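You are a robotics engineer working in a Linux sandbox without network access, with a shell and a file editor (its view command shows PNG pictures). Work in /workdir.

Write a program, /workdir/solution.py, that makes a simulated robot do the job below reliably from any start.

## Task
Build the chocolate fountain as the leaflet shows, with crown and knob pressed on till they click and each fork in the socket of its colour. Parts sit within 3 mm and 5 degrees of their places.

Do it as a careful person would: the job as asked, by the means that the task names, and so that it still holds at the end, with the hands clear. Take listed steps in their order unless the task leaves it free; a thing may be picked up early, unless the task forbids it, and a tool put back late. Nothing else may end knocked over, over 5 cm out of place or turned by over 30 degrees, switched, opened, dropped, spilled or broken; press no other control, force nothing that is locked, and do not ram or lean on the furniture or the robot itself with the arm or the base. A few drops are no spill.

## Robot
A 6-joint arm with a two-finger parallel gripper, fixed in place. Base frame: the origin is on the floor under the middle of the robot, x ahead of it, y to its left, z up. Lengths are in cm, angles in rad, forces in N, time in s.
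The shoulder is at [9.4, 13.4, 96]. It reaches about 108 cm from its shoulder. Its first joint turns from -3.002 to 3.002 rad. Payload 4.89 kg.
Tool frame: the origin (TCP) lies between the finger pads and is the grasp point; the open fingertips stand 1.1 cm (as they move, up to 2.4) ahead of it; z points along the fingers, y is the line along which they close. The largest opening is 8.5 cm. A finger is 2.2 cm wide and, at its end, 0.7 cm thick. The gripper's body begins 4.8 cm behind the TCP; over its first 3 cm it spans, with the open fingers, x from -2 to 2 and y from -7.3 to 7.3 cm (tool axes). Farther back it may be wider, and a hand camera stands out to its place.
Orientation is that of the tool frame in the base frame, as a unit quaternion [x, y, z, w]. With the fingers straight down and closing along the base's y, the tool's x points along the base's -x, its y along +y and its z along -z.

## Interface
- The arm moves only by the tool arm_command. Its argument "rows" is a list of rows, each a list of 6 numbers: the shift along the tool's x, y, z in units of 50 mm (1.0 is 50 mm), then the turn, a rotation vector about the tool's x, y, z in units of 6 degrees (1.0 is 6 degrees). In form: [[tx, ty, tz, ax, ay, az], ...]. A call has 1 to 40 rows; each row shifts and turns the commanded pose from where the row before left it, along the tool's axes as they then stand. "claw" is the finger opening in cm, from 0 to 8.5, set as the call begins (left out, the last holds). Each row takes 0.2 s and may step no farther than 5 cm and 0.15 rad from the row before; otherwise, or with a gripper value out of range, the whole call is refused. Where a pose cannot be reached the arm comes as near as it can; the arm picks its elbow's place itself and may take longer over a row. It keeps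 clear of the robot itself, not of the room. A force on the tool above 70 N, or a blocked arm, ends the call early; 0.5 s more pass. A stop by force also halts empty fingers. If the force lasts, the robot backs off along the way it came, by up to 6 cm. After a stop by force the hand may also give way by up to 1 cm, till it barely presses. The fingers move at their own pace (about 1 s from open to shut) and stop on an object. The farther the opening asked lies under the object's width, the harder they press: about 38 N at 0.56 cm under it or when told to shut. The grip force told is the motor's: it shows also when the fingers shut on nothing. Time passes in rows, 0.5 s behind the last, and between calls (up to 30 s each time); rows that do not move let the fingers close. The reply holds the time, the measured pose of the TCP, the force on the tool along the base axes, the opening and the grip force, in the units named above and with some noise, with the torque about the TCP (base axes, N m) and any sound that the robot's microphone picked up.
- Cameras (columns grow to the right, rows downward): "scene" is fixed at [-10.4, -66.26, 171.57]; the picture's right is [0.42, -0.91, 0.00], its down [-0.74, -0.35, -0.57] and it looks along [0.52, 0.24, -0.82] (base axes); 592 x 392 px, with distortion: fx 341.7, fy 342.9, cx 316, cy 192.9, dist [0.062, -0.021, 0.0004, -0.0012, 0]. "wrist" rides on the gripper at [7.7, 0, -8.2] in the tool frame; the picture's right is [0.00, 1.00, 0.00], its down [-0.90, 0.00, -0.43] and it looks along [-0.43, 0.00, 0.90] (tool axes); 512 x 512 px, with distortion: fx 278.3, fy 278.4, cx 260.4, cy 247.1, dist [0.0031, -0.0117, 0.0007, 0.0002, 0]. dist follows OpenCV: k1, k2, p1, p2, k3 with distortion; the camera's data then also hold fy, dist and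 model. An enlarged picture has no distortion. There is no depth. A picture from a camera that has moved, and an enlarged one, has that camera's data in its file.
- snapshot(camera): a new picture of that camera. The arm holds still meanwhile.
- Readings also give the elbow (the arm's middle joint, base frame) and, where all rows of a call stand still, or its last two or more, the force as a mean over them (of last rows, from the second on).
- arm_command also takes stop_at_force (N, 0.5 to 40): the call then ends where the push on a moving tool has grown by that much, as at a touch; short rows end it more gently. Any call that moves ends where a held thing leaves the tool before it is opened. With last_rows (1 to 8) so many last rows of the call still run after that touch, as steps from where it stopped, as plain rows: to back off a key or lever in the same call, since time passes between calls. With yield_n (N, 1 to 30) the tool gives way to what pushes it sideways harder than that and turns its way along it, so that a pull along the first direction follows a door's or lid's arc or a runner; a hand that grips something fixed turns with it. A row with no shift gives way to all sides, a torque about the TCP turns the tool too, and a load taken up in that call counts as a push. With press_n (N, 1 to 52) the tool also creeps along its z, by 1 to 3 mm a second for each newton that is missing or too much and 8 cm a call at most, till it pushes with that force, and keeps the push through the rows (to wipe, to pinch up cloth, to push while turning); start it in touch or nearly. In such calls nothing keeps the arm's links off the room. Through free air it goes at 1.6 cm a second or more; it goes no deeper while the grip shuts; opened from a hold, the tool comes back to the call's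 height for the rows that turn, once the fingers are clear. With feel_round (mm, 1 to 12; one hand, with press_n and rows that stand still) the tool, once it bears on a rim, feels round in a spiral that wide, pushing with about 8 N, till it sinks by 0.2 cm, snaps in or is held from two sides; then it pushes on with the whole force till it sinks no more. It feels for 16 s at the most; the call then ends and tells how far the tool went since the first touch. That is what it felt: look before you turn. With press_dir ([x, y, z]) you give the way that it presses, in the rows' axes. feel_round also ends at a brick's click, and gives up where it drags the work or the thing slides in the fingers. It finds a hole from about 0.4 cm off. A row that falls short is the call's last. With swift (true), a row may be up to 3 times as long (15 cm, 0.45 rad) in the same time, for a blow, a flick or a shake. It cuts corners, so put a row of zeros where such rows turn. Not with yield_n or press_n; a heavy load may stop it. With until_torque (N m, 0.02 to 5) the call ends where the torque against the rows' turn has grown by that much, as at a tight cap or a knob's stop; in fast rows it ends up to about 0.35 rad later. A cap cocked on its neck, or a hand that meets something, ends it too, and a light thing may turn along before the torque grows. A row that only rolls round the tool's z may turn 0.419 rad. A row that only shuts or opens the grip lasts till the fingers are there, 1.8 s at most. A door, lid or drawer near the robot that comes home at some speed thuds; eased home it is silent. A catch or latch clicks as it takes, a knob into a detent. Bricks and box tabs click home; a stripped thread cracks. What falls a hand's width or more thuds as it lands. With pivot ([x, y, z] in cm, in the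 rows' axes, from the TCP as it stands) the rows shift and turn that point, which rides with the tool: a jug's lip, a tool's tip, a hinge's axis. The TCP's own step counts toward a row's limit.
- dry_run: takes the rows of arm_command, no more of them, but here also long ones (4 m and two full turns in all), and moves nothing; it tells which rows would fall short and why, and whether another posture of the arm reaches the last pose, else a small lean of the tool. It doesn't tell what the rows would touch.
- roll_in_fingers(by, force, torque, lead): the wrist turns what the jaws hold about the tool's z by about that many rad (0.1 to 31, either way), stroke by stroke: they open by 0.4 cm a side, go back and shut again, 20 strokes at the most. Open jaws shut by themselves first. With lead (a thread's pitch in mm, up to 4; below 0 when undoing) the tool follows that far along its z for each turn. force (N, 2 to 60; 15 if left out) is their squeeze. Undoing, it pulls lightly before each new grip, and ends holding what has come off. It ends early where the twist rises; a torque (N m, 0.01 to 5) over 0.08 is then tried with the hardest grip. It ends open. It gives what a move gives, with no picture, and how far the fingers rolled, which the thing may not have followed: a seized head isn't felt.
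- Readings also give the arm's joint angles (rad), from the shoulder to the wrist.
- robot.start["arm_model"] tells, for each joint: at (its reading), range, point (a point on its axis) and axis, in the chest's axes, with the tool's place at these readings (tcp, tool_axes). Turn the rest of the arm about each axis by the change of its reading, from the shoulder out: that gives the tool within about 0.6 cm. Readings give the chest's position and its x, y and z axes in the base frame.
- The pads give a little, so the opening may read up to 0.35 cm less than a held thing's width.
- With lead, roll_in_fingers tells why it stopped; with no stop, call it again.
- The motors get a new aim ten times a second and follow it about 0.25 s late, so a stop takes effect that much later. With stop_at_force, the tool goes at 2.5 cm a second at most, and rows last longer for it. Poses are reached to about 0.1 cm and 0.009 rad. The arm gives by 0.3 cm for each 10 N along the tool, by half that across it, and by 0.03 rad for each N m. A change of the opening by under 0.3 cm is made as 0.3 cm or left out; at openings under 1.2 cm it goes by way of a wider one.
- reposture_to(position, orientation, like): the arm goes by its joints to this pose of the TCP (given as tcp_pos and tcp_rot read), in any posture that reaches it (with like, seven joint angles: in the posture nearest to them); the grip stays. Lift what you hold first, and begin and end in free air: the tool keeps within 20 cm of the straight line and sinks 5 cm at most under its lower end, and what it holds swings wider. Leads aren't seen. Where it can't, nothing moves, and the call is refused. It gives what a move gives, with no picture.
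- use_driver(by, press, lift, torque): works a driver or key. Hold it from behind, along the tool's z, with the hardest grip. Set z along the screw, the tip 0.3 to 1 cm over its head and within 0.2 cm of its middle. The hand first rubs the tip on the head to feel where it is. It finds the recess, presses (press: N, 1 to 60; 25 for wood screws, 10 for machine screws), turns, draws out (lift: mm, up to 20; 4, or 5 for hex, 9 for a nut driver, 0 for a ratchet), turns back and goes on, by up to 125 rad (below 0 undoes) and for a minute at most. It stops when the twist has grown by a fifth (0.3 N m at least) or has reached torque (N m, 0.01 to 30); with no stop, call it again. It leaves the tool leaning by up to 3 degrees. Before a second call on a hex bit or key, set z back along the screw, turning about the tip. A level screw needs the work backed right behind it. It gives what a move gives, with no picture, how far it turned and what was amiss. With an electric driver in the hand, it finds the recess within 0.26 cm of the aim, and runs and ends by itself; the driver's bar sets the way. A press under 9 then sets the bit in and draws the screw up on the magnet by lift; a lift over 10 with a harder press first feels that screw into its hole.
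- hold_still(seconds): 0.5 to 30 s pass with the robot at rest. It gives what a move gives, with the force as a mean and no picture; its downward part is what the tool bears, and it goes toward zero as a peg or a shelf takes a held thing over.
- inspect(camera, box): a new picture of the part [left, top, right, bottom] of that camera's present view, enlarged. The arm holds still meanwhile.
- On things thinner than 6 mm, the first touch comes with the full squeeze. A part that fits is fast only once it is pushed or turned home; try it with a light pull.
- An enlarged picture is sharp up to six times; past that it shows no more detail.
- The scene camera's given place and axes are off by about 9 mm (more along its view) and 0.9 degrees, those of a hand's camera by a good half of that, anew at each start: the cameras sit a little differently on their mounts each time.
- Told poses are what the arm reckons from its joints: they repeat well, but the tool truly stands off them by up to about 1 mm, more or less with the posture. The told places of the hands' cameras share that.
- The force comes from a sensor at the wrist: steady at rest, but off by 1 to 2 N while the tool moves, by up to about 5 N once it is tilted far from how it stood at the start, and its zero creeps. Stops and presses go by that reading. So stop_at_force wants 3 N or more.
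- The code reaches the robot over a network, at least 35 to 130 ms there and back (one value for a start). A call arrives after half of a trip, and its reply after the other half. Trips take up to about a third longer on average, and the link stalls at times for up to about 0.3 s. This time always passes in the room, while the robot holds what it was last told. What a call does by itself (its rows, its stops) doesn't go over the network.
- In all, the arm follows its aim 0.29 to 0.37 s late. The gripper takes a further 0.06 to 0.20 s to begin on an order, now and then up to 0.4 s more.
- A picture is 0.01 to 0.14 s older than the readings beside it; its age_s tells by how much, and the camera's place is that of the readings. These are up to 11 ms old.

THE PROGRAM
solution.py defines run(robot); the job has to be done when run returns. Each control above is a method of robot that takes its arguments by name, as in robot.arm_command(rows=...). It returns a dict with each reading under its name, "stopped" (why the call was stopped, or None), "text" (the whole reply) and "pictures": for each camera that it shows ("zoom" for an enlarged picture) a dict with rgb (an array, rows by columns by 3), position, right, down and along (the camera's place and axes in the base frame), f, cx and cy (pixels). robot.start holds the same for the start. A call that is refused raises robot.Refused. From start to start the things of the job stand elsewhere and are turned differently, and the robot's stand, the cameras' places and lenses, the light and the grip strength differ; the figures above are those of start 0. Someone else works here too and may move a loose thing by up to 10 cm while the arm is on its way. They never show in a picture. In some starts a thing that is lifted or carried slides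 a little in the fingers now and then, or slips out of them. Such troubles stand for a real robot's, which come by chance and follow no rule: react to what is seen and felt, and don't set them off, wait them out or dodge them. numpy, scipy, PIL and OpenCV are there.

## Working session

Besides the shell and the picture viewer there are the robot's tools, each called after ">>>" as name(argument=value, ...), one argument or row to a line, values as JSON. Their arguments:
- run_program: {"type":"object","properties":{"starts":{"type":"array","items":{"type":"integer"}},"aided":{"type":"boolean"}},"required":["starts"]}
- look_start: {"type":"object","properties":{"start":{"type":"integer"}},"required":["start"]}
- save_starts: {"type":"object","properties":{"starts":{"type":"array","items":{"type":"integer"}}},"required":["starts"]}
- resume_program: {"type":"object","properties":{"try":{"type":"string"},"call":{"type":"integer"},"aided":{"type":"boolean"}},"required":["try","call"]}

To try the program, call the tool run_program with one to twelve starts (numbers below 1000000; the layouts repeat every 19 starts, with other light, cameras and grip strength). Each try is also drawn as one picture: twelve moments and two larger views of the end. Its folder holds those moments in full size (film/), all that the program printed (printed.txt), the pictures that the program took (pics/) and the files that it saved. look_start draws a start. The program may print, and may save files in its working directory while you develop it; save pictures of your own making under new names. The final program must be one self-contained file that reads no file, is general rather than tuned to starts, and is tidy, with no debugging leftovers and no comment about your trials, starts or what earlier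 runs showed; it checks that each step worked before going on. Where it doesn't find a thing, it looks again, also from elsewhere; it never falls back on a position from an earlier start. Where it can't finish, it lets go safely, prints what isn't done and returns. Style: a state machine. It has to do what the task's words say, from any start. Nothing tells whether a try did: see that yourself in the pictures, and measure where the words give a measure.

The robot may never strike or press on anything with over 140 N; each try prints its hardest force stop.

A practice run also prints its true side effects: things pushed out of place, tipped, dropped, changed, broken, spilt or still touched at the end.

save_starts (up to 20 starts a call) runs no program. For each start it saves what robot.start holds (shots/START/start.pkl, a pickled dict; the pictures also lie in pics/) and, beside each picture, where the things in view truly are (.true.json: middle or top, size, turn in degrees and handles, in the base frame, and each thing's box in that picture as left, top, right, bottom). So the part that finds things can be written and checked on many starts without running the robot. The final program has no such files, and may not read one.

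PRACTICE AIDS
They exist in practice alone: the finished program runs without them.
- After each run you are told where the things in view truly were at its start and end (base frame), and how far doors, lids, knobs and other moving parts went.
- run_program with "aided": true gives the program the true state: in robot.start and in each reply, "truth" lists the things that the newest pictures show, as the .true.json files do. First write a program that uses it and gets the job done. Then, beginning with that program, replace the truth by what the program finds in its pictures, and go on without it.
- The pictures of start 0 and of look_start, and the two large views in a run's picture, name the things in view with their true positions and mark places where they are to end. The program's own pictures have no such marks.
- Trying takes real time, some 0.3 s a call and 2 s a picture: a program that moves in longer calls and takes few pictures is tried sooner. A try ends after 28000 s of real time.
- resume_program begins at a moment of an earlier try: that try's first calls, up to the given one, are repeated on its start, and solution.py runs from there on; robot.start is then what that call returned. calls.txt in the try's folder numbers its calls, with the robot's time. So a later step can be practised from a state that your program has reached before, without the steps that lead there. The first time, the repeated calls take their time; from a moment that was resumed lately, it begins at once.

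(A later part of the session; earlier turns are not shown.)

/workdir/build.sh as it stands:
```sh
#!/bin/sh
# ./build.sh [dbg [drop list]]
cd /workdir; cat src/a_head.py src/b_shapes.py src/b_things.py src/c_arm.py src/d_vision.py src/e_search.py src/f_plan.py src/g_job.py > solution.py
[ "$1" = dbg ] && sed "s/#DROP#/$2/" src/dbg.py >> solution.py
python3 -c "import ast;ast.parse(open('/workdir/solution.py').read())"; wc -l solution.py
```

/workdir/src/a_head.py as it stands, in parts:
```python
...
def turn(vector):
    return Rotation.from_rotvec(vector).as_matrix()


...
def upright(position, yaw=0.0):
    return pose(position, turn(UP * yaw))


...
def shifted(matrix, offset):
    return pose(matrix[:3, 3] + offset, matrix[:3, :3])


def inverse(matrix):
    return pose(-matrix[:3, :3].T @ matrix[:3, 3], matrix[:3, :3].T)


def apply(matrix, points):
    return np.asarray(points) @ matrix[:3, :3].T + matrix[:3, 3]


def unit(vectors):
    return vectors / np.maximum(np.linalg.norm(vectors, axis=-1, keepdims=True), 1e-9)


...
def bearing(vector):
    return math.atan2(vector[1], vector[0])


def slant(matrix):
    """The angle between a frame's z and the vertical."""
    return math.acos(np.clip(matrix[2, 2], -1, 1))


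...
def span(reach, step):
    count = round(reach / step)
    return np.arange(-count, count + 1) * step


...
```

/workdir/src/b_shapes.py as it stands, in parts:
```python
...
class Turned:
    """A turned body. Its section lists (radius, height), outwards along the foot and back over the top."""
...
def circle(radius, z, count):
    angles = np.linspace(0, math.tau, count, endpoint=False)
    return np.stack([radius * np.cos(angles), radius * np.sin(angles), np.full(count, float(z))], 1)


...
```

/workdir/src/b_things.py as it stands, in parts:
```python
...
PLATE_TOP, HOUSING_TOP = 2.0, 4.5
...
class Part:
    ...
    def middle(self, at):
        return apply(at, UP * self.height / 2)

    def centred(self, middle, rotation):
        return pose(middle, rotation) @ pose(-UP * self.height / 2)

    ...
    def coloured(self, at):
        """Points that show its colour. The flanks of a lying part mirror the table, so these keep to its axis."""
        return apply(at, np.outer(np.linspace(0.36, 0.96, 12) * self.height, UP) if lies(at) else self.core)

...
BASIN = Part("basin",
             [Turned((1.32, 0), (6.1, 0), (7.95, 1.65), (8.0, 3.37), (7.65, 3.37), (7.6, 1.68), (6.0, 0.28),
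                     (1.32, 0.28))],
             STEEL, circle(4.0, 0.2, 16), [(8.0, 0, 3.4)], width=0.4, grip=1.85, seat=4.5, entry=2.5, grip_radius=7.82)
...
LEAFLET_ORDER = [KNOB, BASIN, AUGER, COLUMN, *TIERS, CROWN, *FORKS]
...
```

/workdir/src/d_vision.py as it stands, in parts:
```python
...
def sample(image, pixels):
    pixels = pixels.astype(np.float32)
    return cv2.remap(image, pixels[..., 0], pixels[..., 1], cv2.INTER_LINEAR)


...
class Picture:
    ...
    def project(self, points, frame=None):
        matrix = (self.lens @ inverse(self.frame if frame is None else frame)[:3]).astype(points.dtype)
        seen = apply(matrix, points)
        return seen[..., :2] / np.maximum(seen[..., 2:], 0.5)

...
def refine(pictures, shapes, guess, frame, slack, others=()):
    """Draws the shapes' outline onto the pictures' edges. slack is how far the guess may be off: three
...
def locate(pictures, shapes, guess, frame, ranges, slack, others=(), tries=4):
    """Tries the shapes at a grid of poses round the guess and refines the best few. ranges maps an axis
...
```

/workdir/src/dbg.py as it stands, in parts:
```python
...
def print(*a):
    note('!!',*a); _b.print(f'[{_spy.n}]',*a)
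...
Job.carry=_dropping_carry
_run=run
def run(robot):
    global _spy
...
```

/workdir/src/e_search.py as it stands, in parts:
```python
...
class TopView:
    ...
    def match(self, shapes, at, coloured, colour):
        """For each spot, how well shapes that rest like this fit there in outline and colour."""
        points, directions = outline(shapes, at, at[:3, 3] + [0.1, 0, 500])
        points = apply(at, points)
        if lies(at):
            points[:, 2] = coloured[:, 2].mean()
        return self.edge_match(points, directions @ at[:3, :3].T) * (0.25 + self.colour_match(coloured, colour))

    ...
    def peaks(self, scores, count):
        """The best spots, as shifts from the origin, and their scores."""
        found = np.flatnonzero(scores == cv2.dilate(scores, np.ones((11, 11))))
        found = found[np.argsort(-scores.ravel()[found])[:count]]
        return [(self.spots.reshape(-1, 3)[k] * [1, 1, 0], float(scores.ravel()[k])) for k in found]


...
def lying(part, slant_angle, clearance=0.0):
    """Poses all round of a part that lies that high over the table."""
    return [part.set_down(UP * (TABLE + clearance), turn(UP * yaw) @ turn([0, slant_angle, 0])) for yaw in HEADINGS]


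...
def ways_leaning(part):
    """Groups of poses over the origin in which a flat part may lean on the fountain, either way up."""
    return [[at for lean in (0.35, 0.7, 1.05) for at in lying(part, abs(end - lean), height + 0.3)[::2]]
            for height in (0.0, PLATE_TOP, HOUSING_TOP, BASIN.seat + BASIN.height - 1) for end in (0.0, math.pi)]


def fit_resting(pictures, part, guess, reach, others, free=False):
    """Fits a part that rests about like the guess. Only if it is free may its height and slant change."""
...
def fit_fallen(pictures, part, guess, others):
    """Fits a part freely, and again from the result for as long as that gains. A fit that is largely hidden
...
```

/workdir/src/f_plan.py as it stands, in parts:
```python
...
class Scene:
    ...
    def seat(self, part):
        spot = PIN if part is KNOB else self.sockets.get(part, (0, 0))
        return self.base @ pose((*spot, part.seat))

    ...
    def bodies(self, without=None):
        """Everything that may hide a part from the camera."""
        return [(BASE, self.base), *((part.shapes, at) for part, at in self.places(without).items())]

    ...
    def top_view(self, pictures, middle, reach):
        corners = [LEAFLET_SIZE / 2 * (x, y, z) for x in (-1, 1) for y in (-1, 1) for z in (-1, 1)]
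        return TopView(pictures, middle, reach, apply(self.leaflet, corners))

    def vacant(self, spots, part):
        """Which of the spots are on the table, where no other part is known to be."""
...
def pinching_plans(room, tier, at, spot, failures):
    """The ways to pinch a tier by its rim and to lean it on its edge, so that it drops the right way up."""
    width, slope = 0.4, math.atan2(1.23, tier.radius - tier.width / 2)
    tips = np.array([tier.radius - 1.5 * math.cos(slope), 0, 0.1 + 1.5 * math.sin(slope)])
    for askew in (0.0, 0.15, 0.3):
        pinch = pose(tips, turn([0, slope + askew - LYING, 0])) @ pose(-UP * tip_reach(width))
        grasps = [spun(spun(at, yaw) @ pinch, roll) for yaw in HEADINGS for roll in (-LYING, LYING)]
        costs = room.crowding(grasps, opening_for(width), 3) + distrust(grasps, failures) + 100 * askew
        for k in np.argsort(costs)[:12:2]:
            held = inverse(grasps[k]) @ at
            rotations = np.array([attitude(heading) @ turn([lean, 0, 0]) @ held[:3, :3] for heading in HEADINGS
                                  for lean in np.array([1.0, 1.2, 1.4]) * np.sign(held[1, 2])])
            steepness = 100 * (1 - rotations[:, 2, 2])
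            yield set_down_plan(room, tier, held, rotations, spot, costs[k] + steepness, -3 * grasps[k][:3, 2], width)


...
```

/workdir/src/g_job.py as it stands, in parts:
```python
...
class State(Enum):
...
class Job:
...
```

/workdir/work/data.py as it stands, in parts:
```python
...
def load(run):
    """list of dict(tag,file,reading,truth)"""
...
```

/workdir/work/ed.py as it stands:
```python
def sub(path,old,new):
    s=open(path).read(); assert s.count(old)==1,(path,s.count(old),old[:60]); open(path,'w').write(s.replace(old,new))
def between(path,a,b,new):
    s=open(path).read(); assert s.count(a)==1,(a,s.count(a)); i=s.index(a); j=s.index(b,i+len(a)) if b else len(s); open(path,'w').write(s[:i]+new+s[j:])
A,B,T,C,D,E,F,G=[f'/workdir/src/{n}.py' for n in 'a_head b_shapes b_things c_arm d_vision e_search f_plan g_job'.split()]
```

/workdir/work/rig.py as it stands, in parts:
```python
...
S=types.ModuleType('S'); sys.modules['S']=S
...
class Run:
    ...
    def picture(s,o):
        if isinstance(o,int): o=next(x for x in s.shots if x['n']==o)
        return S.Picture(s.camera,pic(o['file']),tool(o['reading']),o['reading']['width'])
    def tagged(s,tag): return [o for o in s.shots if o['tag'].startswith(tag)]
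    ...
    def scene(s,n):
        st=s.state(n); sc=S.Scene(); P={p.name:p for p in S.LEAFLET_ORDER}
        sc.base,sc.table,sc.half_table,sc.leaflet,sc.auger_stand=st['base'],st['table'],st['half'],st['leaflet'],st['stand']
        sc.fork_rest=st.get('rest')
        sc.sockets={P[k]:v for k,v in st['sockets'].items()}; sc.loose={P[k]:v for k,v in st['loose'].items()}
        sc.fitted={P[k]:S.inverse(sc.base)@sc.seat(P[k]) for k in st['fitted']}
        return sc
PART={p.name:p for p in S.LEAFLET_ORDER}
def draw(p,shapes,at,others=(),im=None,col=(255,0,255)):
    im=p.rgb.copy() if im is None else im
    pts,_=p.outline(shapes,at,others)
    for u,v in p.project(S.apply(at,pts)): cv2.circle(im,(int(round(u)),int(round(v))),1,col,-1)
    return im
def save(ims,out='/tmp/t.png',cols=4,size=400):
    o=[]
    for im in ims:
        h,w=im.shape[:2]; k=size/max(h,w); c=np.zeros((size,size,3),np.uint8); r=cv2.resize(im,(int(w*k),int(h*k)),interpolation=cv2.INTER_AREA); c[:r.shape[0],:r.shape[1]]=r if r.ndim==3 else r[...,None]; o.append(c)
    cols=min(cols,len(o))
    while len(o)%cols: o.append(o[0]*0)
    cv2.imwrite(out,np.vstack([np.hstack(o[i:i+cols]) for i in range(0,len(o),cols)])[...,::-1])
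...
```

```bash
cd /workdir && python3 - <<'E'
import sys; sys.path.insert(0,'work')
from ed import *
sub(F,"np.array([1.0, 1.2, 1.4]) * np.sign(held[1, 2])","np.array([1.0, 1.2, 1.4]) * -np.sign(held[1, 2])")
E
cat > /tmp/c2.py <<'E'
import sys,time; sys.path.insert(0,'work')
from rig import *
np.set_printoptions(precision=2,suppress=True,linewidth=200)
r=Run('033_start157'); part=PART['large tier']; ims=[]
sh=r.tagged('search large')[:3]
sc=r.scene(sh[0]['n']); last=part.middle(sc.loose.pop(part)); ps=[r.picture(o) for o in sh]
view=sc.top_view(ps,S.apply(sc.base,S.BASE_MIDDLE),20); others=sc.bodies(part); allowed=sc.vacant(view.spots,part)
rests=S.ways_leaning(part)[5]
c=sorted([(score,S.shifted(at,spot)) for at in rests for spot,score in view.peaks(view.match(part.shapes,at,part.coloured(at),part.colour)*allowed,3)],key=lambda c:-c[0])
for s,g in c[:12]:
    m=S.fit_fallen(ps,part,g,others); print(round(s,3),part.middle(g),g[:3,2],'->',round(m.support,2),m.points,part.middle(m.at),m.at[:3,2])
E
python3 /tmp/c2.py
```

```text
0.343 [ 50.89 -44.85  81.04] [-0.26  0.22 -0.94] -> 0.41 404 [ 50.47 -44.89  82.21] [-0.43  0.14 -0.89]
0.332 [ 50.64 -44.85  81.04] [-0.32  0.12 -0.94] -> 0.42 409 [ 50.45 -44.91  82.25] [-0.42  0.14 -0.89]
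0.322 [ 50.39 -45.1   81.04] [-0.17  0.3  -0.94] -> 0.39 409 [ 50.74 -44.95  81.92] [-0.35  0.13 -0.93]
0.317 [ 50.39 -44.6   84.01] [ 0.82 -0.3  -0.5 ] -> 0.73 451 [ 50.42 -44.89  82.95] [ 0.72 -0.44 -0.53]
0.297 [ 43.39 -39.35  81.04] [-0.34  0.   -0.94] -> 0.32 329 [ 43.29 -38.84  79.88] [-0.42  0.11 -0.9 ]
0.297 [ 49.64 -44.6   82.77] [-0.61  0.22 -0.76] -> 0.39 464 [ 50.4  -44.97  83.86] [-0.54  0.1  -0.84]
0.292 [ 34.89 -22.35  84.01] [-0.15  0.85 -0.5 ] -> 0.2 249 [ 35.74 -22.2   84.92] [-0.18  0.93 -0.31]
0.287 [ 49.89 -43.85  82.77] [ 0.61 -0.22 -0.76] -> 0.77 443 [ 50.45 -44.93  82.8 ] [ 0.7  -0.44 -0.56]
0.283 [ 50.39 -45.1   81.04] [-0.34  0.   -0.94] -> 0.41 410 [ 50.5  -44.84  82.23] [-0.42  0.16 -0.89]
0.283 [ 50.14 -44.85  82.77] [ 0.49 -0.41 -0.76] -> 0.77 437 [ 50.3  -45.03  82.83] [ 0.65 -0.5  -0.58]
0.282 [ 43.39 -39.1   81.04] [-0.32  0.12 -0.94] -> 0.36 368 [ 43.54 -38.69  79.91] [-0.35  0.15 -0.92]
0.282 [ 43.89 -39.85  81.04] [-0.17 -0.3  -0.94] -> 0.29 350 [ 43.87 -39.32  81.42] [-0.25 -0.35 -0.91]
```

```bash
cd /workdir && python3 - <<'E'
import sys; sys.path.insert(0,'work')
from ed import *
between(E,'def ways_leaning(','def fit_resting(','''def ways_leaning(part):
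    """Groups of poses over the origin in which a flat part may lean on the fountain, either way up."""
    return [lying(part, abs(end - lean), height)[::2] for end in (0.0, math.pi) for lean in (0.35, 0.7, 1.05)
            for height in (0.3, PLATE_TOP + 0.3, BASIN.seat + 0.3, BASIN.seat + BASIN.height - 0.7)]


''')
E
python3 /tmp/c.py | cut -c1-220
```

```text
0.7697516930022573 443 [ 50.45 -44.93  82.8 ] [ 0.7  -0.44 -0.56] 76.121274474
18 plans 0.7093681690000011
18 False grasp [ 54.22 -41.35  87.35] [-0.42 -0.56 -0.71] end [ 32.1  -71.34  80.19] [ 0.93  0.34 -0.17] axis [0.48 0.17 0.86] joints [-0.65  0.61  1.7   2.32  2.35  1.07] [-1.69  1.21  0.82  0.82  0.5  -1.25]
18 False grasp [ 51.8  -47.4   89.12] [-0.08  0.28 -0.96] end [ 32.1  -71.34  80.19] [ 0.93  0.34 -0.17] axis [0.48 0.17 0.86] joints [-1.03  0.63  1.33  1.68  1.5   1.19] [-1.69  1.21  0.82  0.82  0.5  -1.25]
18 False grasp [ 48.55 -50.    87.11] [ 0.37  0.64 -0.68] end [ 32.1  -71.34  80.14] [ 0.93  0.34 -0.17] axis [0.48 0.17 0.86] joints [-1.28  0.76  1.27  1.39  1.01  1.11] [-1.69  1.21  0.82  0.82  0.5  -1.25]
18 False grasp [ 54.15 -42.31  88.02] [-0.41 -0.43 -0.81] end [ 32.1  -71.34  80.14] [ 0.93  0.34 -0.17] axis [0.48 0.17 0.86] joints [-0.71  0.59  1.63  2.17  2.2   1.12] [-1.69  1.21  0.82  0.82  0.5  -1.25]
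18 False grasp [ 53.93 -43.34  88.56] [-0.38 -0.29 -0.88] end [ 32.1  -71.34  80.14] [ 0.93  0.34 -0.17] axis [0.48 0.17 0.86] joints [-0.77  0.58  1.55  2.05  2.06  1.16] [-1.69  1.21  0.82  0.82  0.5  -1.25]
12 plans 0.7063806750000055
56 False grasp [ 36.5  -63.85  77.07] [-0.86 -0.15 -0.49] end [ 26.02 -73.35  81.35] [ 0.93  0.34 -0.17] axis [0.59 0.22 0.78] joints [-1.04  1.07  1.11  1.61  2.53  0.66] [-1.77  1.27  0.66  0.68  0.57 -1.3 ]
58 False grasp [ 36.5  -63.85  77.07] [-0.86 -0.15 -0.49] end [ 26.02 -73.35  81.35] [ 0.93  0.34 -0.17] axis [0.59 0.22 0.78] joints [-1.04  1.07  1.11  1.61  2.53 -2.48] [-1.77  1.27  0.66  0.68  0.57  1.85]
58 False grasp [ 25.76 -70.06  77.07] [ 0.56  0.67 -0.49] end [ 26.02 -73.35  81.35] [ 0.93  0.34 -0.17] axis [0.59 0.22 0.78] joints [-1.65  1.35  0.44  0.81  1.04 -1.24] [-1.77  1.27  0.66  0.68  0.57  1.85]
58 False grasp [ 25.76 -70.06  77.07] [ 0.56  0.67 -0.49] end [ 26.02 -73.35  81.35] [ 0.93  0.34 -0.17] axis [0.59 0.22 0.78] joints [-1.65  1.35  0.44  0.81  1.04  1.9 ] [-1.77  1.27  0.66  0.68  0.57 -1.3 ]
58 False grasp [ 24.94 -69.24  77.07] [ 0.67  0.56 -0.49] end [ 26.02 -73.35  81.35] [ 0.93  0.34 -0.17] axis [0.59 0.22 0.78] joints [-1.7   1.19  0.77  1.04  0.94  1.99] [-1.77  1.27  0.66  0.68  0.57 -1.3 ]
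12 plans 0.7177814079999933
56 False grasp [ 35.35 -64.06  77.15] [-0.8  -0.14 -0.58] end [ 27.06 -72.98  80.75] [ 0.93  0.34 -0.17] axis [0.67 0.24 0.7 ] joints [-1.07  1.01  1.2   1.78  2.45  0.53] [-1.75  1.26  0.69  0.71  0.56 -1.29]
56 False grasp [ 35.35 -65.94  77.15] [-0.8   0.14 -0.58] end [ 27.06 -72.98  80.75] [ 0.93  0.34 -0.17] axis [0.67 0.24 0.7 ] joints [-1.12  1.19  0.75  1.25  2.29  0.9 ] [-1.75  1.26  0.69  0.71  0.56 -1.29]
57 False grasp [ 35.43 -65.    77.15] [-0.81 -0.   -0.58] end [ 27.06 -72.98  80.8 ] [ 0.93  0.34 -0.17] axis [0.67 0.24 0.7 ] joints [-1.09  1.09  0.99  1.5   2.38 -2.41] [-1.75  1.26  0.69  0.71  0.56  1.85]
57 False grasp [ 35.35 -64.06  77.15] [-0.8  -0.14 -0.58] end [ 27.06 -72.98  80.75] [ 0.93  0.34 -0.17] axis [0.67 0.24 0.7 ] joints [-1.07  1.01  1.2   1.78  2.45 -2.61] [-1.75  1.26  0.69  0.71  0.56  1.85]
57 False grasp [ 26.51 -69.16  77.15] [ 0.52  0.62 -0.58] end [ 27.06 -72.98  80.75] [ 0.93  0.34 -0.17] axis [0.67 0.24 0.7 ] joints [-1.64  1.21  0.69  1.05  1.07  1.97] [-1.75  1.26  0.69  0.71  0.56 -1.29]
38 plans 1.1866803690000012
40 False grasp [ 29.82 -65.49  76.12] [ 0.27  0.74 -0.62] end [ 31.15 -70.57  79.54] [ 0.66 -0.56 -0.5 ] axis [ 0.71 -0.6   0.37] joints [-1.52  1.23  0.64  1.01  1.26  0.25] [-1.65  0.95  1.81  3.55  0.79 -0.61]
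40 False grasp [ 30.49 -65.18  76.12] [-0.74  0.27 -0.62] end [ 31.15 -70.57  79.54] [ 0.66 -0.56 -0.5 ] axis [ 0.71 -0.6   0.37] joints [-1.2   1.14  0.85  1.3   2.2  -0.62] [-1.65  0.95  1.81  3.55  0.79 -0.61]
40 False grasp [ 29.67 -65.4   76.12] [ 0.5   0.6  -0.62] end [ 31.15 -70.57  79.54] [ 0.66 -0.56 -0.5 ] axis [ 0.71 -0.6   0.37] joints [-1.59  1.08  0.96  1.26  1.06  0.46] [-1.65  0.95  1.81  3.55  0.79 -0.61]
44 False grasp [ 29.82 -65.49  76.12] [ 0.27  0.74 -0.62] end [ 31.42 -70.36  79.61] [ 0.42 -0.72 -0.56] axis [ 0.48 -0.82  0.3 ] joints [-1.52  1.23  0.64  1.01  1.26  0.25] [-1.53  0.92  1.87  3.71  1.17 -0.29]
44 False grasp [ 30.49 -65.18  76.12] [-0.74  0.27 -0.62] end [ 31.42 -70.36  79.61] [ 0.42 -0.72 -0.56] axis [ 0.48 -0.82  0.3 ] joints [-1.2   1.14  0.85  1.3   2.2  -0.62] [-1.53  0.92  1.87  3.71  1.17 -0.29]
```

```bash
cd /workdir && python3 - <<'E'
import sys; sys.path.insert(0,'work')
from ed import *
sub(F,"steepness = 100 * (1 - rotations[:, 2, 2])","steepness = 100 * np.abs(rotations[:, 2, 2] - 0.6)")
sub('src/dbg.py',"DROP=[]\n","DROP=[]; RESUME=None\n")
sub('src/dbg.py',"_run=run\n",'''_survey=Job.survey
def _resuming_survey(s):
    global RESUME
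    if not RESUME: return _survey(s)
    (folder,n,name),RESUME=RESUME,None
    st=[x for x in _pickle.load(open(f'/workdir/runs/{folder}/states.pkl','rb')) if x['n']<=n][-1]; sc=s.scene; P={p.name:p for p in LEAFLET_ORDER}
    s.camera.mount=st['mount']
    sc.base,sc.table,sc.half_table,sc.leaflet,sc.auger_stand,sc.fork_rest=st['base'],st['table'],st['half'],st['leaflet'],st['stand'],st.get('rest')
    sc.sockets={P[k]:v for k,v in st['sockets'].items()}; sc.loose={P[k]:v for k,v in st['loose'].items()}
    sc.fitted={P[k]:inverse(sc.base)@sc.seat(P[k]) for k in st['fitted']}
    s.part=P[name]; s.troubles[s.part]=1; s.clicked={p for p in sc.fitted if p.press_width}
    return State.SEARCH
Job.survey=_resuming_survey
_run=run
''')
E
./build.sh dbg "RESUME=('033_start157',236,'large tier')"; sed -n 234,238p runs/033_start157/calls.txt | cut -c1-120; grep -n "large tier" runs/024_start48/log.txt | head -20 | cut -c1-140;  grep -n "snapshot" runs/024_start48/calls.txt | cut -c1-60 | sed -n 10,30p
```

```text
1987 solution.py
234 435.0 s dry_run
235 437.0 s arm_command
236 437.1 s snapshot
237 437.1 s dry_run
238 439.6 s arm_command
17:[31 42s]    search large tier 0.86 518 [45.51, -68.71, 75.25] 0.0 err [0.01, -0.11, 0.05] tilt 0
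160:[242 415s]    look large tier 0.8 242 [45.55, -68.65, 75.25] 0.0 err [0.05, -0.05, 0.05] tilt 0
163:[246 419s]    look large tier 0.76 234 [45.55, -68.63, 75.25] 0.0 err [0.05, -0.03, 0.05] tilt 0
166:[257 439s] !! large tier, carry: TEST DROP
169:[270 456s]    search large tier 0.46 737 [30.53, -59.93, 75.25] 0.0 err [0.03, -0.13, 0.05] tilt 180
170:[270 456s]    search fallen large tier 0.53 725 [30.59, -59.82, 75.38] 12.6 err [0.09, -0.02, 0.18] tilt 180
171:[270 456s]    search fallen large tier 0.94 477 [30.64, -59.88, 75.41] 177.8 err [0.14, -0.08, 0.21] tilt 180
172:[270 456s]    search fallen large tier 0.26 513 [47.88, -48.54, 77.24] 17.7 err [17.38, 11.26, 2.04] tilt 180
173:[270 456s]    search fallen large tier 0.22 428 [47.48, -52.2, 77.25] 165.0 err [16.98, 7.6, 2.05] tilt 180
174:[270 456s]    search fallen large tier 0.46 109 [57.76, -50.09, 79.64] 9.9 err [27.26, 9.71, 4.44] tilt 180
175:[270 456s]    search fallen large tier 0.62 91 [57.18, -49.67, 79.85] 171.9 err [26.68, 10.13, 4.65] tilt 180
177:[282 476s]    examined large tier 0.66 667 [30.39, -59.88, 75.18] 176.5 err [-0.11, -0.08, -0.02] tilt 180
180:[286 486s]    look large tier 0.64 118 [30.71, -59.85, 75.18] 176.5 err [0.21, -0.05, -0.02] tilt 180
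183:[290 490s]    look large tier 0.63 89 [30.68, -59.82, 75.18] 176.5 err [0.18, -0.02, -0.02] tilt 180
186:[296 498s] !! large tier, set_down: it slipped out of the fingers
189:[309 517s]    search large tier 0.6 754 [30.15, -60.32, 75.25] 0.0 err [0.05, -0.02, 0.05] tilt 180
190:[309 517s]    search fallen large tier 0.61 764 [30.25, -60.31, 75.12] 14.5 err [0.15, -0.01, -0.08] tilt 180
191:[309 517s]    search fallen large tier 0.99 506 [30.18, -60.29, 75.32] 177.1 err [0.08, 0.01, 0.12] tilt 180
192:[309 517s]    search fallen large tier 0.28 449 [48.03, -49.02, 76.76] 14.4 err [17.93, 11.28, 1.56] tilt 180
193:[309 517s]    search fallen large tier 0.43 256 [48.4, -49.49, 77.36] 165.3 err [18.3, 10.81, 2.16] tilt 180
91:91 163.4 s snapshot
113:113 212.2 s snapshot
116:116 216.1 s snapshot
119:119 218.9 s snapshot
145:145 264.4 s snapshot
148:148 268.2 s snapshot
151:151 272.3 s snapshot
177:177 313.1 s snapshot
203:203 350.1 s snapshot
226:226 385.2 s snapshot
264:264 449.7 s snapshot
267:267 453.7 s snapshot
270:270 456.3 s snapshot
303:303 510.4 s snapshot
306:306 513.4 s snapshot
309:309 517.1 s snapshot
343:343 583.3 s snapshot
346:346 586.9 s snapshot
349:349 589.6 s snapshot
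372:372 633.2 s snapshot
375:375 636.6 s snapshot
```

>>> resume_program(
  try="033_start157",
  call=236,
)

```text
start 157: the program ran to its end; ended at 1038 s after 332 calls; force stops 0; side effects: none; picture: runs/035_start157/film.png
truly, at the start (base frame, cm): fountain base middle [47.4, -39.4, 77.5], turned 122.0 degrees; fountain basin middle [70.8, -30.3, 75.7], turned 42.0 degrees; auger middle [28.8, -54.5, 81.0], turned -154.0 degrees; fountain column middle [18.7, -45.1, 81.1], turned 77.0 degrees; large tier middle [36.8, -66.7, 75.2], turned 5.0 degrees; medium tier middle [93.3, -19.0, 75.2], turned -35.0 degrees; small tier middle [68.3, -0.3, 75.2], turned -38.0 degrees; green dipping fork middle [63.1, -10.5, 76.0], turned -135.0 degrees; red dipping fork middle [60.2, -13.3, 76.0], turned -135.0 degrees; blue dipping fork middle [57.3, -16.1, 76.0], turned -135.0 degrees; yellow dipping fork middle [54.4, -19.0, 76.0], turned -135.0 degrees; fountain crown middle [79.5, -6.9, 75.1], turned -180.0 degrees; speed knob middle [102.0, -11.8, 74.9], turned -155.0 degrees; fork rest middle [58.9, -14.9, 74.9], turned -135.0 degrees
truly, at the end (base frame, cm): fountain base middle [47.4, -39.4, 77.5], turned 122.0 degrees; fountain basin middle [45.2, -40.9, 80.2], turned 14.0 degrees; auger middle [45.2, -40.9, 85.6], turned 110.0 degrees; fountain column middle [45.1, -40.9, 85.9], turned -115.0 degrees; large tier middle [45.1, -40.9, 83.8], turned 117.0 degrees; medium tier middle [45.1, -40.9, 87.0], turned -78.0 degrees; small tier middle [45.1, -40.9, 90.0], turned -86.0 degrees; green dipping fork middle [50.8, -31.1, 81.7], turned -64.0 degrees; red dipping fork middle [55.2, -44.8, 81.7], turned -160.0 degrees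; blue dipping fork middle [45.9, -30.0, 81.7], turned -21.0 degrees; yellow dipping fork middle [56.3, -39.9, 81.7], turned -113.0 degrees; fountain crown middle [45.1, -40.9, 93.3], turned 143.0 degrees; speed knob middle [54.0, -35.3, 76.9], turned -163.0 degrees
[29] large tier, grasp: it is not where it was seen
[62] large tier, grasp: it is not where it was seen
[332] The fountain is built.
```

```bash
cd /workdir && grep -v "search" runs/035_start157/log.txt | sed -n 1,60p | cut -c1-140
```

```text
[0 0s] SEARCH LARGE TIER cpu 0
[9 445s]    seated large tier 0.22 553 [45.19, -40.53, 83.86] 0.7 
[9 445s]      off [0.09, 0.26, 0.06]
[9 445s]    stuck large tier 0.33 577 [45.17, -41.22, 85.74] 13.2 
[9 445s] EXAMINE LARGE TIER cpu 83
[21 491s]    examined large tier 0.63 649 [50.43, -44.88, 83.03] 124.9 
[21 491s] APPROACH LARGE TIER cpu 86
[22 491s]    plan False 1.51 tilt 54 roll [1.13, 1.18] spin -30
[25 499s]    look large tier 0.7 181 [50.32, -45.08, 83.03] 124.9 
[25 499s] GRASP LARGE TIER cpu 87
[26 499s]    plan False 1.52 tilt 54 roll [1.12, 1.18] spin -30
[29 503s]    look large tier 0.48 208 [50.34, -45.03, 83.03] 124.9 
[29 503s] !! large tier, grasp: it is not where it was seen
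[29 503s] RECOVER LARGE TIER cpu 88
[32 508s] SEARCH LARGE TIER cpu 88
[42 524s]    seated large tier 0.27 573 [45.26, -40.78, 83.79] 1.1 
[42 524s]      off [0.15, 0.01, -0.01]
[42 524s]    stuck large tier 0.31 558 [45.41, -40.68, 85.66] 12.7 
[42 524s] EXAMINE LARGE TIER cpu 177
[54 567s]    examined large tier 0.7 652 [50.4, -44.82, 83.21] 124.4 
[54 567s] APPROACH LARGE TIER cpu 179
[55 567s]    plan False 1.5 tilt 53 roll [1.12, 1.18] spin -21
[58 575s]    look large tier 0.7 182 [50.48, -44.69, 83.21] 124.4 
[58 575s] GRASP LARGE TIER cpu 180
[59 575s]    plan False 1.5 tilt 53 roll [1.13, 1.18] spin -21
[62 580s]    look large tier 0.48 218 [50.47, -44.89, 83.21] 124.4 
[62 580s] !! large tier, grasp: it is not where it was seen
[62 580s] RECOVER LARGE TIER cpu 181
[65 585s] SEARCH LARGE TIER cpu 181
[75 600s]    seated large tier 0.26 548 [45.3, -40.81, 83.75] 0.6 
[75 600s]      off [0.19, -0.02, -0.05]
[75 600s]    stuck large tier 0.33 541 [45.56, -40.99, 83.58] 10.0 
[75 600s] EXAMINE LARGE TIER cpu 266
[87 644s]    examined large tier 0.65 653 [50.38, -44.76, 83.23] 122.9 
[87 644s] APPROACH LARGE TIER cpu 269
[88 644s]    plan False 1.51 tilt 54 roll [1.14, 1.18] spin -21
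[91 652s]    look large tier 0.75 184 [50.47, -44.59, 83.23] 122.9 
[91 652s] GRASP LARGE TIER cpu 270
[92 652s]    plan False 1.47 tilt 54 roll [1.07, 1.18] spin -21
[95 657s]    look large tier 0.68 211 [50.51, -44.42, 83.23] 122.9 
[98 661s] SET_DOWN LARGE TIER cpu 271
[104 679s]    let go at slant 53.38
[104 679s] SEARCH LARGE TIER cpu 271
[114 694s] EXAMINE LARGE TIER cpu 273
[126 713s]    examined large tier 0.83 979 [36.66, -67.8, 75.25] 0.0 
[126 713s] APPROACH LARGE TIER cpu 275
[127 713s]    plan True 36.59 tilt 0 roll [0.07, -0.04] spin -10
[130 720s]    look large tier 0.76 247 [36.71, -67.79, 75.25] 0.0 
[130 720s] GRASP LARGE TIER cpu 276
[131 720s]    plan True 36.59 tilt 0 roll [0.07, -0.04] spin -10
[134 724s]    look large tier 0.74 238 [36.69, -67.8, 75.25] 0.0 
[137 728s] CARRY LARGE TIER cpu 276
[139 735s] ALIGN LARGE TIER cpu 276
[141 735s]    held large tier 0.76 233 [45.05, -40.77, 95.96] 0.0 
[141 735s]      moved [0.01, -0.02, -0.1]
[144 738s] FIT LARGE TIER cpu 277
[145 745s]    lowered True [-0.03, -0.04, 0.02] 5.11
[147 747s] VERIFY LARGE TIER cpu 277
[149 749s]    seated large tier 0.79 176 [45.05, -40.73, 84.06] 0.1 
[149 749s]      off [-0.05, 0.05, 0.26]
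```

```bash
cd /workdir && cat > /tmp/c3.py <<'E'
import sys,time; sys.path.insert(0,'work')
from rig import *
L=pickle.load(open('runs/035_start157/log.pkl','rb')); st=pickle.load(open('runs/035_start157/states.pkl','rb'))
fs=sorted(glob.glob('runs/035_start157/pics/*.png'),key=lambda f:int(os.path.basename(f).split('_')[0]))
print(len(fs),[os.path.basename(f) for f in fs[:3]],sum(l['call'] in('snapshot','inspect') for l in L))
r0=Run('033_start157'); shots=[];last=None
for l in L:
    if 'tcp_pos' in l: last=l
    if l['call'] in('snapshot','inspect'): shots.append(dict(n=l['n'],reading=last,tag=l['tag']))
for o,f in zip(shots,fs[-len(shots):]): o['file']=f
part=PART['large tier']; at=[s for s in st if s['state']=='approach'][0]['loose']['large tier']
ps=[r0.picture(o) for o in shots if 9<o['n']<=29]
pickle.dump((shots,at),open('/tmp/lean.pkl','wb'))
sc=r0.scene(236)
save([draw(p,part.shapes,at,sc.bodies(part)) for p in ps],cols=3,size=500)
E
python3 /tmp/c3.py
```

```text
78 ['272_wrist.png', '275_wrist.png', '279_wrist.png'] 77
```

View /tmp/t.png

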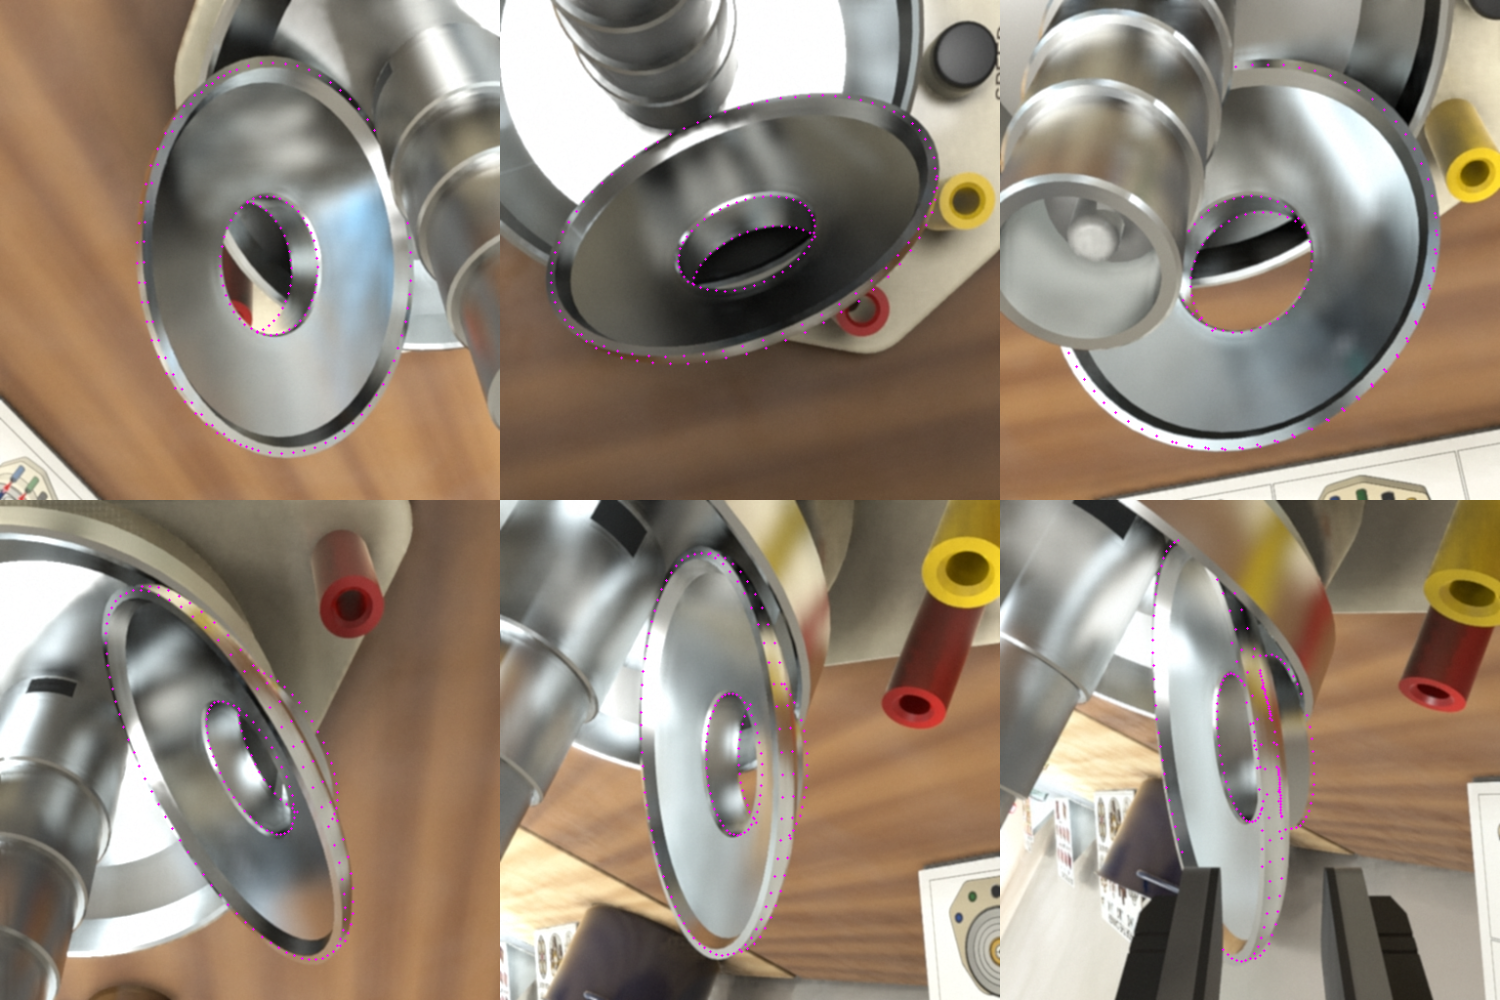

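```bash
cd /workdir && cat src/b_shapes.py | sed -n 1,75p; cat > /tmp/c4.py <<'E'
import sys,time; sys.path.insert(0,'work')
from rig import *
np.set_printoptions(precision=2,suppress=True,linewidth=200)
r0=Run('033_start157'); shots,at=pickle.load(open('/tmp/lean.pkl','rb')); part=PART['large tier']
sets=[([r0.picture(o) for o in shots if 9<o['n']<=21],at,r0.scene(236).bodies(part))]
r1=Run('024_start48'); a=[s for s in r1.states if s['state']=='approach' and s['n']>=282][0]
sets.append(([r1.picture(o) for o in r1.shots if 270<o['n']<=282],a['loose']['large tier'],[]))
rim,bore,collar=5.86,2.19,2.6
def score(shape):
    out=[]
    for ps,at,others in sets:
        fr=S.upright(part.middle(at),S.bearing(at[:3,2])); sh=S.span(0.3,0.1)
        m=S.locate(ps,[shape],at,at,{0:sh,1:sh,2:sh,3:S.span(0.06,0.03),4:S.span(0.06,0.03)},[.3,.3,.3,.1,.1,0],others,tries=2)
        out.append((round(m.support,2),m.points,part.middle(m.at),round(np.degrees(S.slant(m.at)),1)))
    return out
print('now',score(part.shapes[0]))
for lip in (0.3,0.4,0.5):
  for up in (0.15,0.3):
    for low in (1.26,1.45):
      shape=S.Turned((bore,low),(rim-lip-0.02,up),(rim-lip,0),(rim,0),(rim,0.27),(collar,1.5),(collar,2.5),(bore,2.5))
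      print(lip,up,low,score(shape),flush=True)
E
python3 /tmp/c4.py
```

```text
# ---------------------------------------------------------------- shapes

class Turned:
    """A turned body. Its section lists (radius, height), outwards along the foot and back over the top."""

    CELL = 0.04

    def __init__(self, *section, spot=(0.0, 0.0), rings=True):
        self.section, self.spot, self.rings = np.array(section, float), np.array([*spot, 0.0]), rings
        self.normals = unit((np.roll(self.section, -1, 0) - self.section)[:, ::-1] * [1, -1])
        self.radius, self.height = self.section.max(0)
        self.middle, self.size = self.spot + UP * self.height / 2, math.hypot(self.radius, self.height / 2)
        self.solid = np.zeros((int(self.height / self.CELL) + 4, int(self.radius / self.CELL) + 4), np.uint8)
        cv2.fillPoly(self.solid, [np.round(self.section / self.CELL).astype(np.int32) + [0, 1]], 1)
        self.solid = cv2.erode(self.solid, np.ones((5, 5)))

    def contains(self, points):
        points = points - self.spot
        row = np.clip(points[..., 2] / self.CELL + 1.5, 0, self.solid.shape[0] - 1)
        column = np.minimum(np.hypot(points[..., 0], points[..., 1]) / self.CELL + 0.5, self.solid.shape[1] - 1)
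        return self.solid[row.astype(int), column.astype(int)] > 0

    def edges(self, eye):
        """Points and directions of its creases and of its contour as seen from the eye."""
        eye, pieces = eye - self.spot, []
        for k, (radius, z) in enumerate(self.section):
            if radius == 0:
                continue
            out = circle(1, 0, int(min(72, 20 + 12 * radius)))
            ring = out * radius + UP * z
            normals = self.normals[[k - 1, k]]
            before, after = (((out * n[0] + UP * n[1]) * (eye - ring)).sum(1) > 0 for n in normals)
            shown = (before | after) if normals[0] @ normals[1] < 0.75 else (before != after)
            pieces.append((ring[shown & self.rings], np.cross(UP, out)[shown & self.rings]))
            next_radius, next_z = self.section[(k + 1) % len(self.section)]
            across, upward = normals[1]
            if across > 0 and next_z - z > 0.3:
                cosine = (radius - upward * (eye[2] - z) / across) / max(math.hypot(eye[0], eye[1]), 1e-6)
                for sign in (-1, 1) if abs(cosine) < 1 else ():
                    side = level(bearing(eye) + sign * math.acos(cosine))
                    pieces.append(line(side * radius + UP * z, side * next_radius + UP * next_z))
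        points, directions = map(np.vstack, zip(*pieces))
        return points + self.spot, directions


class Screw:
    """A screw's flight round the z axis. Its upper face crosses the x axis at the height phase."""

    def __init__(self, radius, bottom, top, pitch, thickness, phase):
        self.radius, self.bottom, self.top = radius, bottom, top
        self.pitch, self.thickness, self.phase = pitch, thickness, phase
        self.middle, self.size = UP * top / 2, math.hypot(radius, top / 2)

    def contains(self, points):
        x, y, z = np.moveaxis(points, -1, 0)
        depth = (self.phase + np.arctan2(y, x) / math.tau * self.pitch - z) % self.pitch
        return (np.hypot(x, y) < self.radius - 0.04) & (depth < self.thickness) & (z > self.bottom) & (z < self.top)

    def edges(self, eye):
        z = np.arange(self.top, self.bottom, -self.pitch / 24)
        angles = (z - self.phase) / self.pitch * math.tau
        rim = np.stack([self.radius * np.cos(angles), self.radius * np.sin(angles), z], 1)
        return np.vstack([rim, rim - UP * self.thickness]), np.tile(unit(np.gradient(rim, axis=0)), (2, 1))

    def look_alikes(self):
        """Poses that differ only at the ends: screwed along the axis, and also end for end."""
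        pivot = self.phase - self.thickness / 2 - 3 * self.pitch
        return [way @ upright(UP * along, along / self.pitch * math.tau)
                for way in (pose(), pose(UP * 2 * pivot, turn([math.pi, 0, 0]))) for along in span(4.2, 0.3)]


class Block:
    """A convex body with these corners."""

now [(0.7, 654, array([ 50.42, -44.85,  83.15]), np.float64(124.4)), (0.65, 665, array([ 30.35, -59.9 ,  75.32]), np.float64(178.2))]
0.3 0.15 1.26 [(0.57, 1149, array([ 50.37, -44.79,  83.21]), np.float64(125.1)), (0.59, 1244, array([ 30.43, -59.77,  75.38]), np.float64(178.0))]
0.3 0.15 1.45 [(0.53, 1205, array([ 50.36, -44.78,  83.21]), np.float64(125.1)), (0.56, 1332, array([ 30.44, -59.78,  75.39]), np.float64(177.8))]
0.3 0.3 1.26 [(0.58, 1124, array([ 50.32, -44.97,  83.1 ]), np.float64(124.3)), (0.56, 1244, array([ 30.46, -59.76,  75.36]), np.float64(178.1))]
0.3 0.3 1.45 [(0.48, 1245, array([ 50.45, -44.72,  83.04]), np.float64(124.8)), (0.51, 1360, array([ 30.46, -59.77,  75.37]), np.float64(178.0))]
0.4 0.15 1.26 [(0.54, 1153, array([ 50.36, -44.93,  83.21]), np.float64(124.6)), (0.56, 1243, array([ 30.53, -59.88,  74.73]), np.float64(178.3))]
0.4 0.15 1.45 [(0.52, 1182, array([ 50.32, -44.84,  83.27]), np.float64(125.4)), (0.5, 1298, array([ 30.35, -59.77,  75.43]), np.float64(176.9))]
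0.4 0.3 1.26 [(0.55, 1115, array([ 50.38, -44.94,  83.16]), np.float64(124.3)), (0.52, 1226, array([ 30.52, -59.86,  74.92]), np.float64(178.5))]
0.4 0.3 1.45 [(0.44, 1236, array([ 50.37, -44.95,  83.16]), np.float64(124.4)), (0.46, 1346, array([ 30.55, -59.88,  74.82]), np.float64(178.0))]
0.5 0.15 1.26 [(0.54, 1162, array([ 50.48, -44.9 ,  82.98]), np.float64(126.4)), (0.58, 1242, array([ 30.49, -59.85,  74.97]), np.float64(178.6))]
0.5 0.15 1.45 [(0.47, 1208, array([ 50.48, -44.91,  82.98]), np.float64(126.5)), (0.54, 1305, array([ 30.48, -59.85,  74.96]), np.float64(178.6))]
0.5 0.3 1.26 [(0.55, 1115, array([ 50.45, -44.87,  83.07]), np.float64(124.6)), (0.56, 1242, array([ 30.46, -59.86,  75.06]), np.float64(178.0))]
0.5 0.3 1.45 [(0.43, 1222, array([ 50.44, -44.86,  83.09]), np.float64(124.8)), (0.49, 1344, array([ 30.46, -59.86,  75.03]), np.float64(178.0))]
```

```bash
cd /workdir && cat > /tmp/c5.py <<'E'
import sys,time; sys.path.insert(0,'work')
from rig import *
np.set_printoptions(precision=2,suppress=True,linewidth=200)
part=PART['large tier']
r1=Run('024_start48'); ps=[r1.picture(o) for o in r1.shots if 270<o['n']<=282]
at=part.centred(np.array([30.5,-59.8,75.25]),S.turn([math.pi,0,0]))
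R=np.arange(1.8,6.3,0.03); Z=np.arange(-0.5,2.8,0.03); out=S.circle(1,0,90)
def scan(at):
    H=np.zeros((len(Z),len(R)))
    for p in ps:
        for i,z in enumerate(Z):
            pts=S.apply(at,out[None]*R[:,None,None]+S.UP*z); px=p.project(pts); t=np.roll(px,-1,1)-np.roll(px,1,1); n=S.unit(t[...,::-1]*[1,-1])
            g=np.linalg.norm(S.sample(p.shades,px+0.7*n)-S.sample(p.shades,px-0.7*n),axis=-1)
            H[i]+=np.minimum(g,1.5).mean(1)
    return H
m=S.refine(ps,part.shapes,at,at,[.2,.2,0,0,0,0]); print(m.support,part.middle(m.at))
H=scan(m.at); pk=np.argwhere(H==S.maximum_filter(H,7)); pk=sorted(pk,key=lambda k:-H[tuple(k)])[:10]
for i,j in pk: print('r %.2f z %.2f %.2f'%(R[j],Z[i],H[i,j]))
im=cv2.applyColorMap(np.uint8(255*H[::-1]/H.max()),cv2.COLORMAP_JET)[...,::-1]
save([cv2.resize(im,None,fx=4,fy=4,interpolation=cv2.INTER_NEAREST)]+[draw(p,part.shapes,m.at) for p in ps[:3]],cols=2,size=600)
E
python3 /tmp/c5.py
```

```text
0.5949177877428998 [ 30.44 -59.75  75.25]
r 2.19 z 1.18 3.69
r 5.88 z 0.13 3.00
r 5.73 z -0.44 2.67
r 5.52 z 0.52 2.55
r 5.94 z -0.17 2.50
r 5.79 z 0.82 2.47
r 5.64 z -0.17 2.45
r 5.61 z -0.02 2.45
r 5.79 z -0.14 2.37
r 6.06 z -0.02 2.29
```

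View /tmp/t.png

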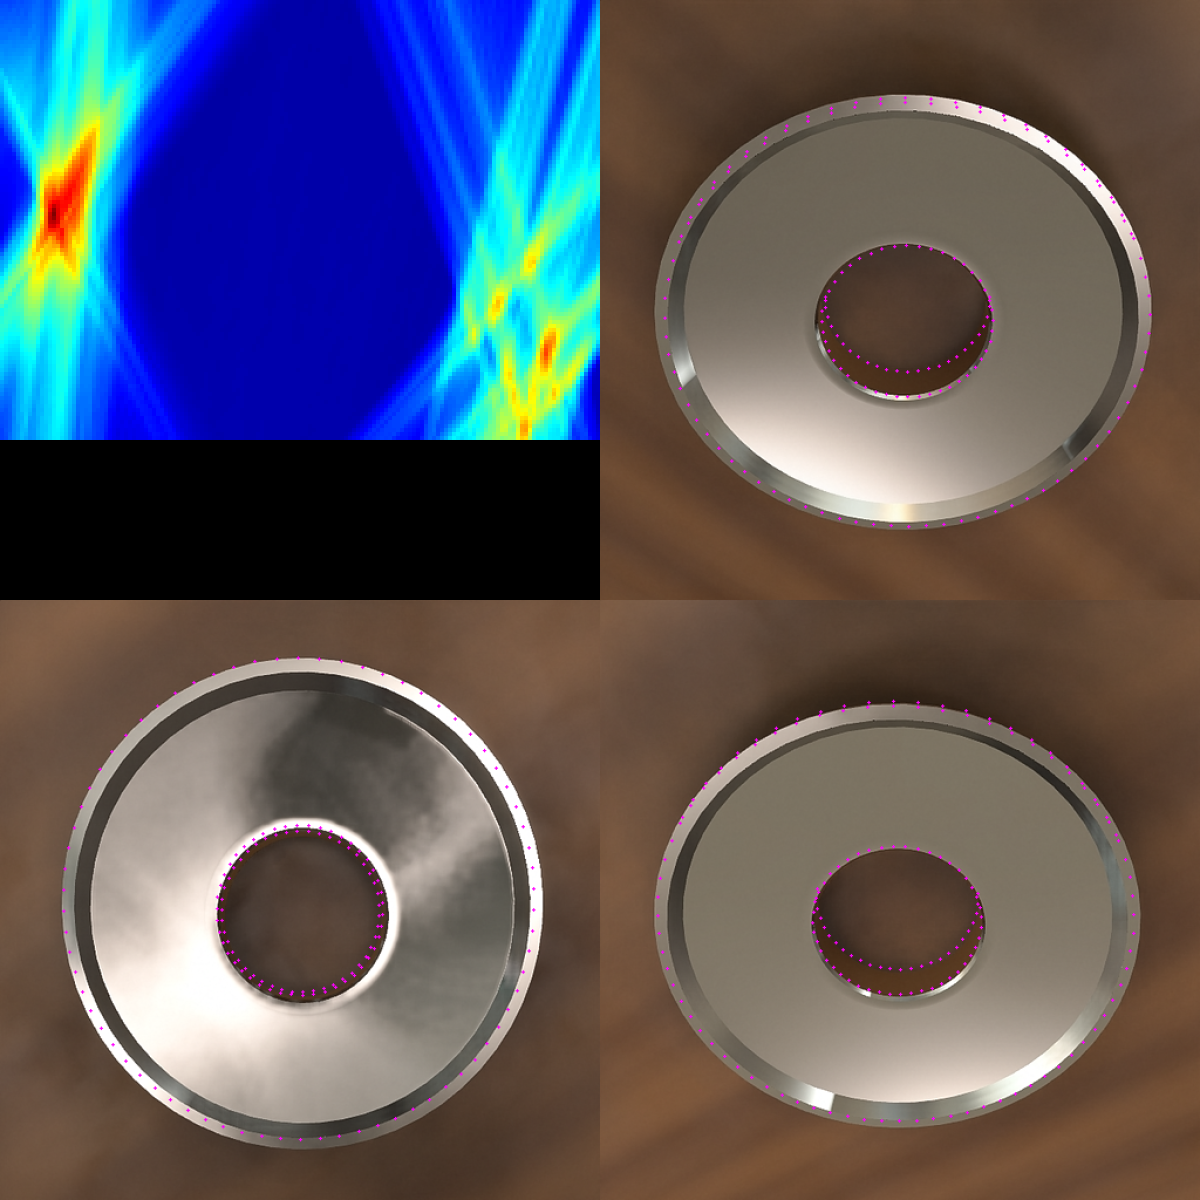

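```bash
cd /workdir && cat > /tmp/c6.py <<'E'
import sys,time; sys.path.insert(0,'work')
from rig import *
np.set_printoptions(precision=2,suppress=True,linewidth=200)
r0=Run('033_start157'); shots,at=pickle.load(open('/tmp/lean.pkl','rb')); part=PART['large tier']
items=[(r0.picture(o),at,r0.scene(236).bodies(part),'lean') for o in shots if 9<o['n']<=29]
r1=Run('024_start48'); flat=part.centred(np.array([30.45,-59.8,75.25]),S.turn([math.pi,0,0]))
items+=[(r1.picture(o),flat,[],'flat') for o in r1.shots if 270<o['n']<=290]
for run in ('034_start158','034_start160','034_start163','034_start167'):
    r=Run(run)
    for o in r.tagged('approach large')+r.tagged('grasp large'):
        items.append((r.picture(o),[s for s in r.states if s['state']=='carry' and s['part']=='large tier'][0]['loose']['large tier'],[],'up'))
bore,collar=2.19,2.6
def shape(v):
    r0,lip,rb,zb,zbore,r1,z1=v
    return S.Turned((bore,zbore),(rb,zb),(lip,0),(r0,0),(r1,z1),(collar,1.5),(collar,2.5),(bore,2.5))
poses=[it[1] for it in items]
def score(sh,keep=False):
    out={}
    for k,(p,_,others,kind) in enumerate(items):
        at=poses[k]; m=S.refine([p],[sh],at,at,[.15,.15,.1,.02,.02,0],others)
        if keep: poses[k]=m.at
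        out.setdefault(kind,[]).append(m)
    return sum((m.support-0.5)*m.points for ms in out.values() for m in ms),{k:np.array([m.support for m in ms]) for k,ms in out.items()}
print('now',score(part.shapes[0]))
v=np.array([5.95,5.65,5.4,0.35,1.2,5.82,0.35]); best=score(shape(v),True)
for step in (0.1,0.1,0.05,0.05,0.025):
    for k in range(len(v)):
        for s in (-step,step):
            w=v.copy(); w[k]+=s; sc=score(shape(w))
            if sc[0]>best[0]: v,best=w,sc; break
    best=score(shape(v),True); print(step,v,round(best[0]),flush=True)
print(best)
save([draw(items[k][0],[shape(v)],poses[k],items[k][2]) for k in (0,3,5,6,7,12)],cols=3,size=500)
E
timeout 550 python3 /tmp/c6.py
```

```text
now (1094.5, {'lean': array([0.65, 0.77, 0.67, 0.58, 0.62, 0.62]), 'flat': array([0.81, 0.6 , 0.79, 0.66, 0.52, 0.65]), 'up': array([0.96, 0.92, 0.92, 0.9 , 0.88, 0.87, 0.93, 0.86])})
0.1 [5.95 5.65 5.3  0.45 1.2  5.82 0.45] 1916
0.1 [5.95 5.65 5.2  0.55 1.2  5.82 0.45] 1935
0.05 [5.95 5.65 5.15 0.55 1.2  5.82 0.45] 1956
0.05 [5.95 5.65 5.15 0.55 1.25 5.82 0.45] 1970
0.025 [5.95 5.65 5.15 0.55 1.25 5.82 0.45] 1965
(1965.0, {'lean': array([0.92, 0.84, 0.94, 0.84, 0.9 , 0.77]), 'flat': array([0.99, 0.99, 0.98, 1.  , 0.92, 0.95]), 'up': array([0.91, 0.91, 0.93, 0.9 , 0.89, 0.88, 0.9 , 0.85])})
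```

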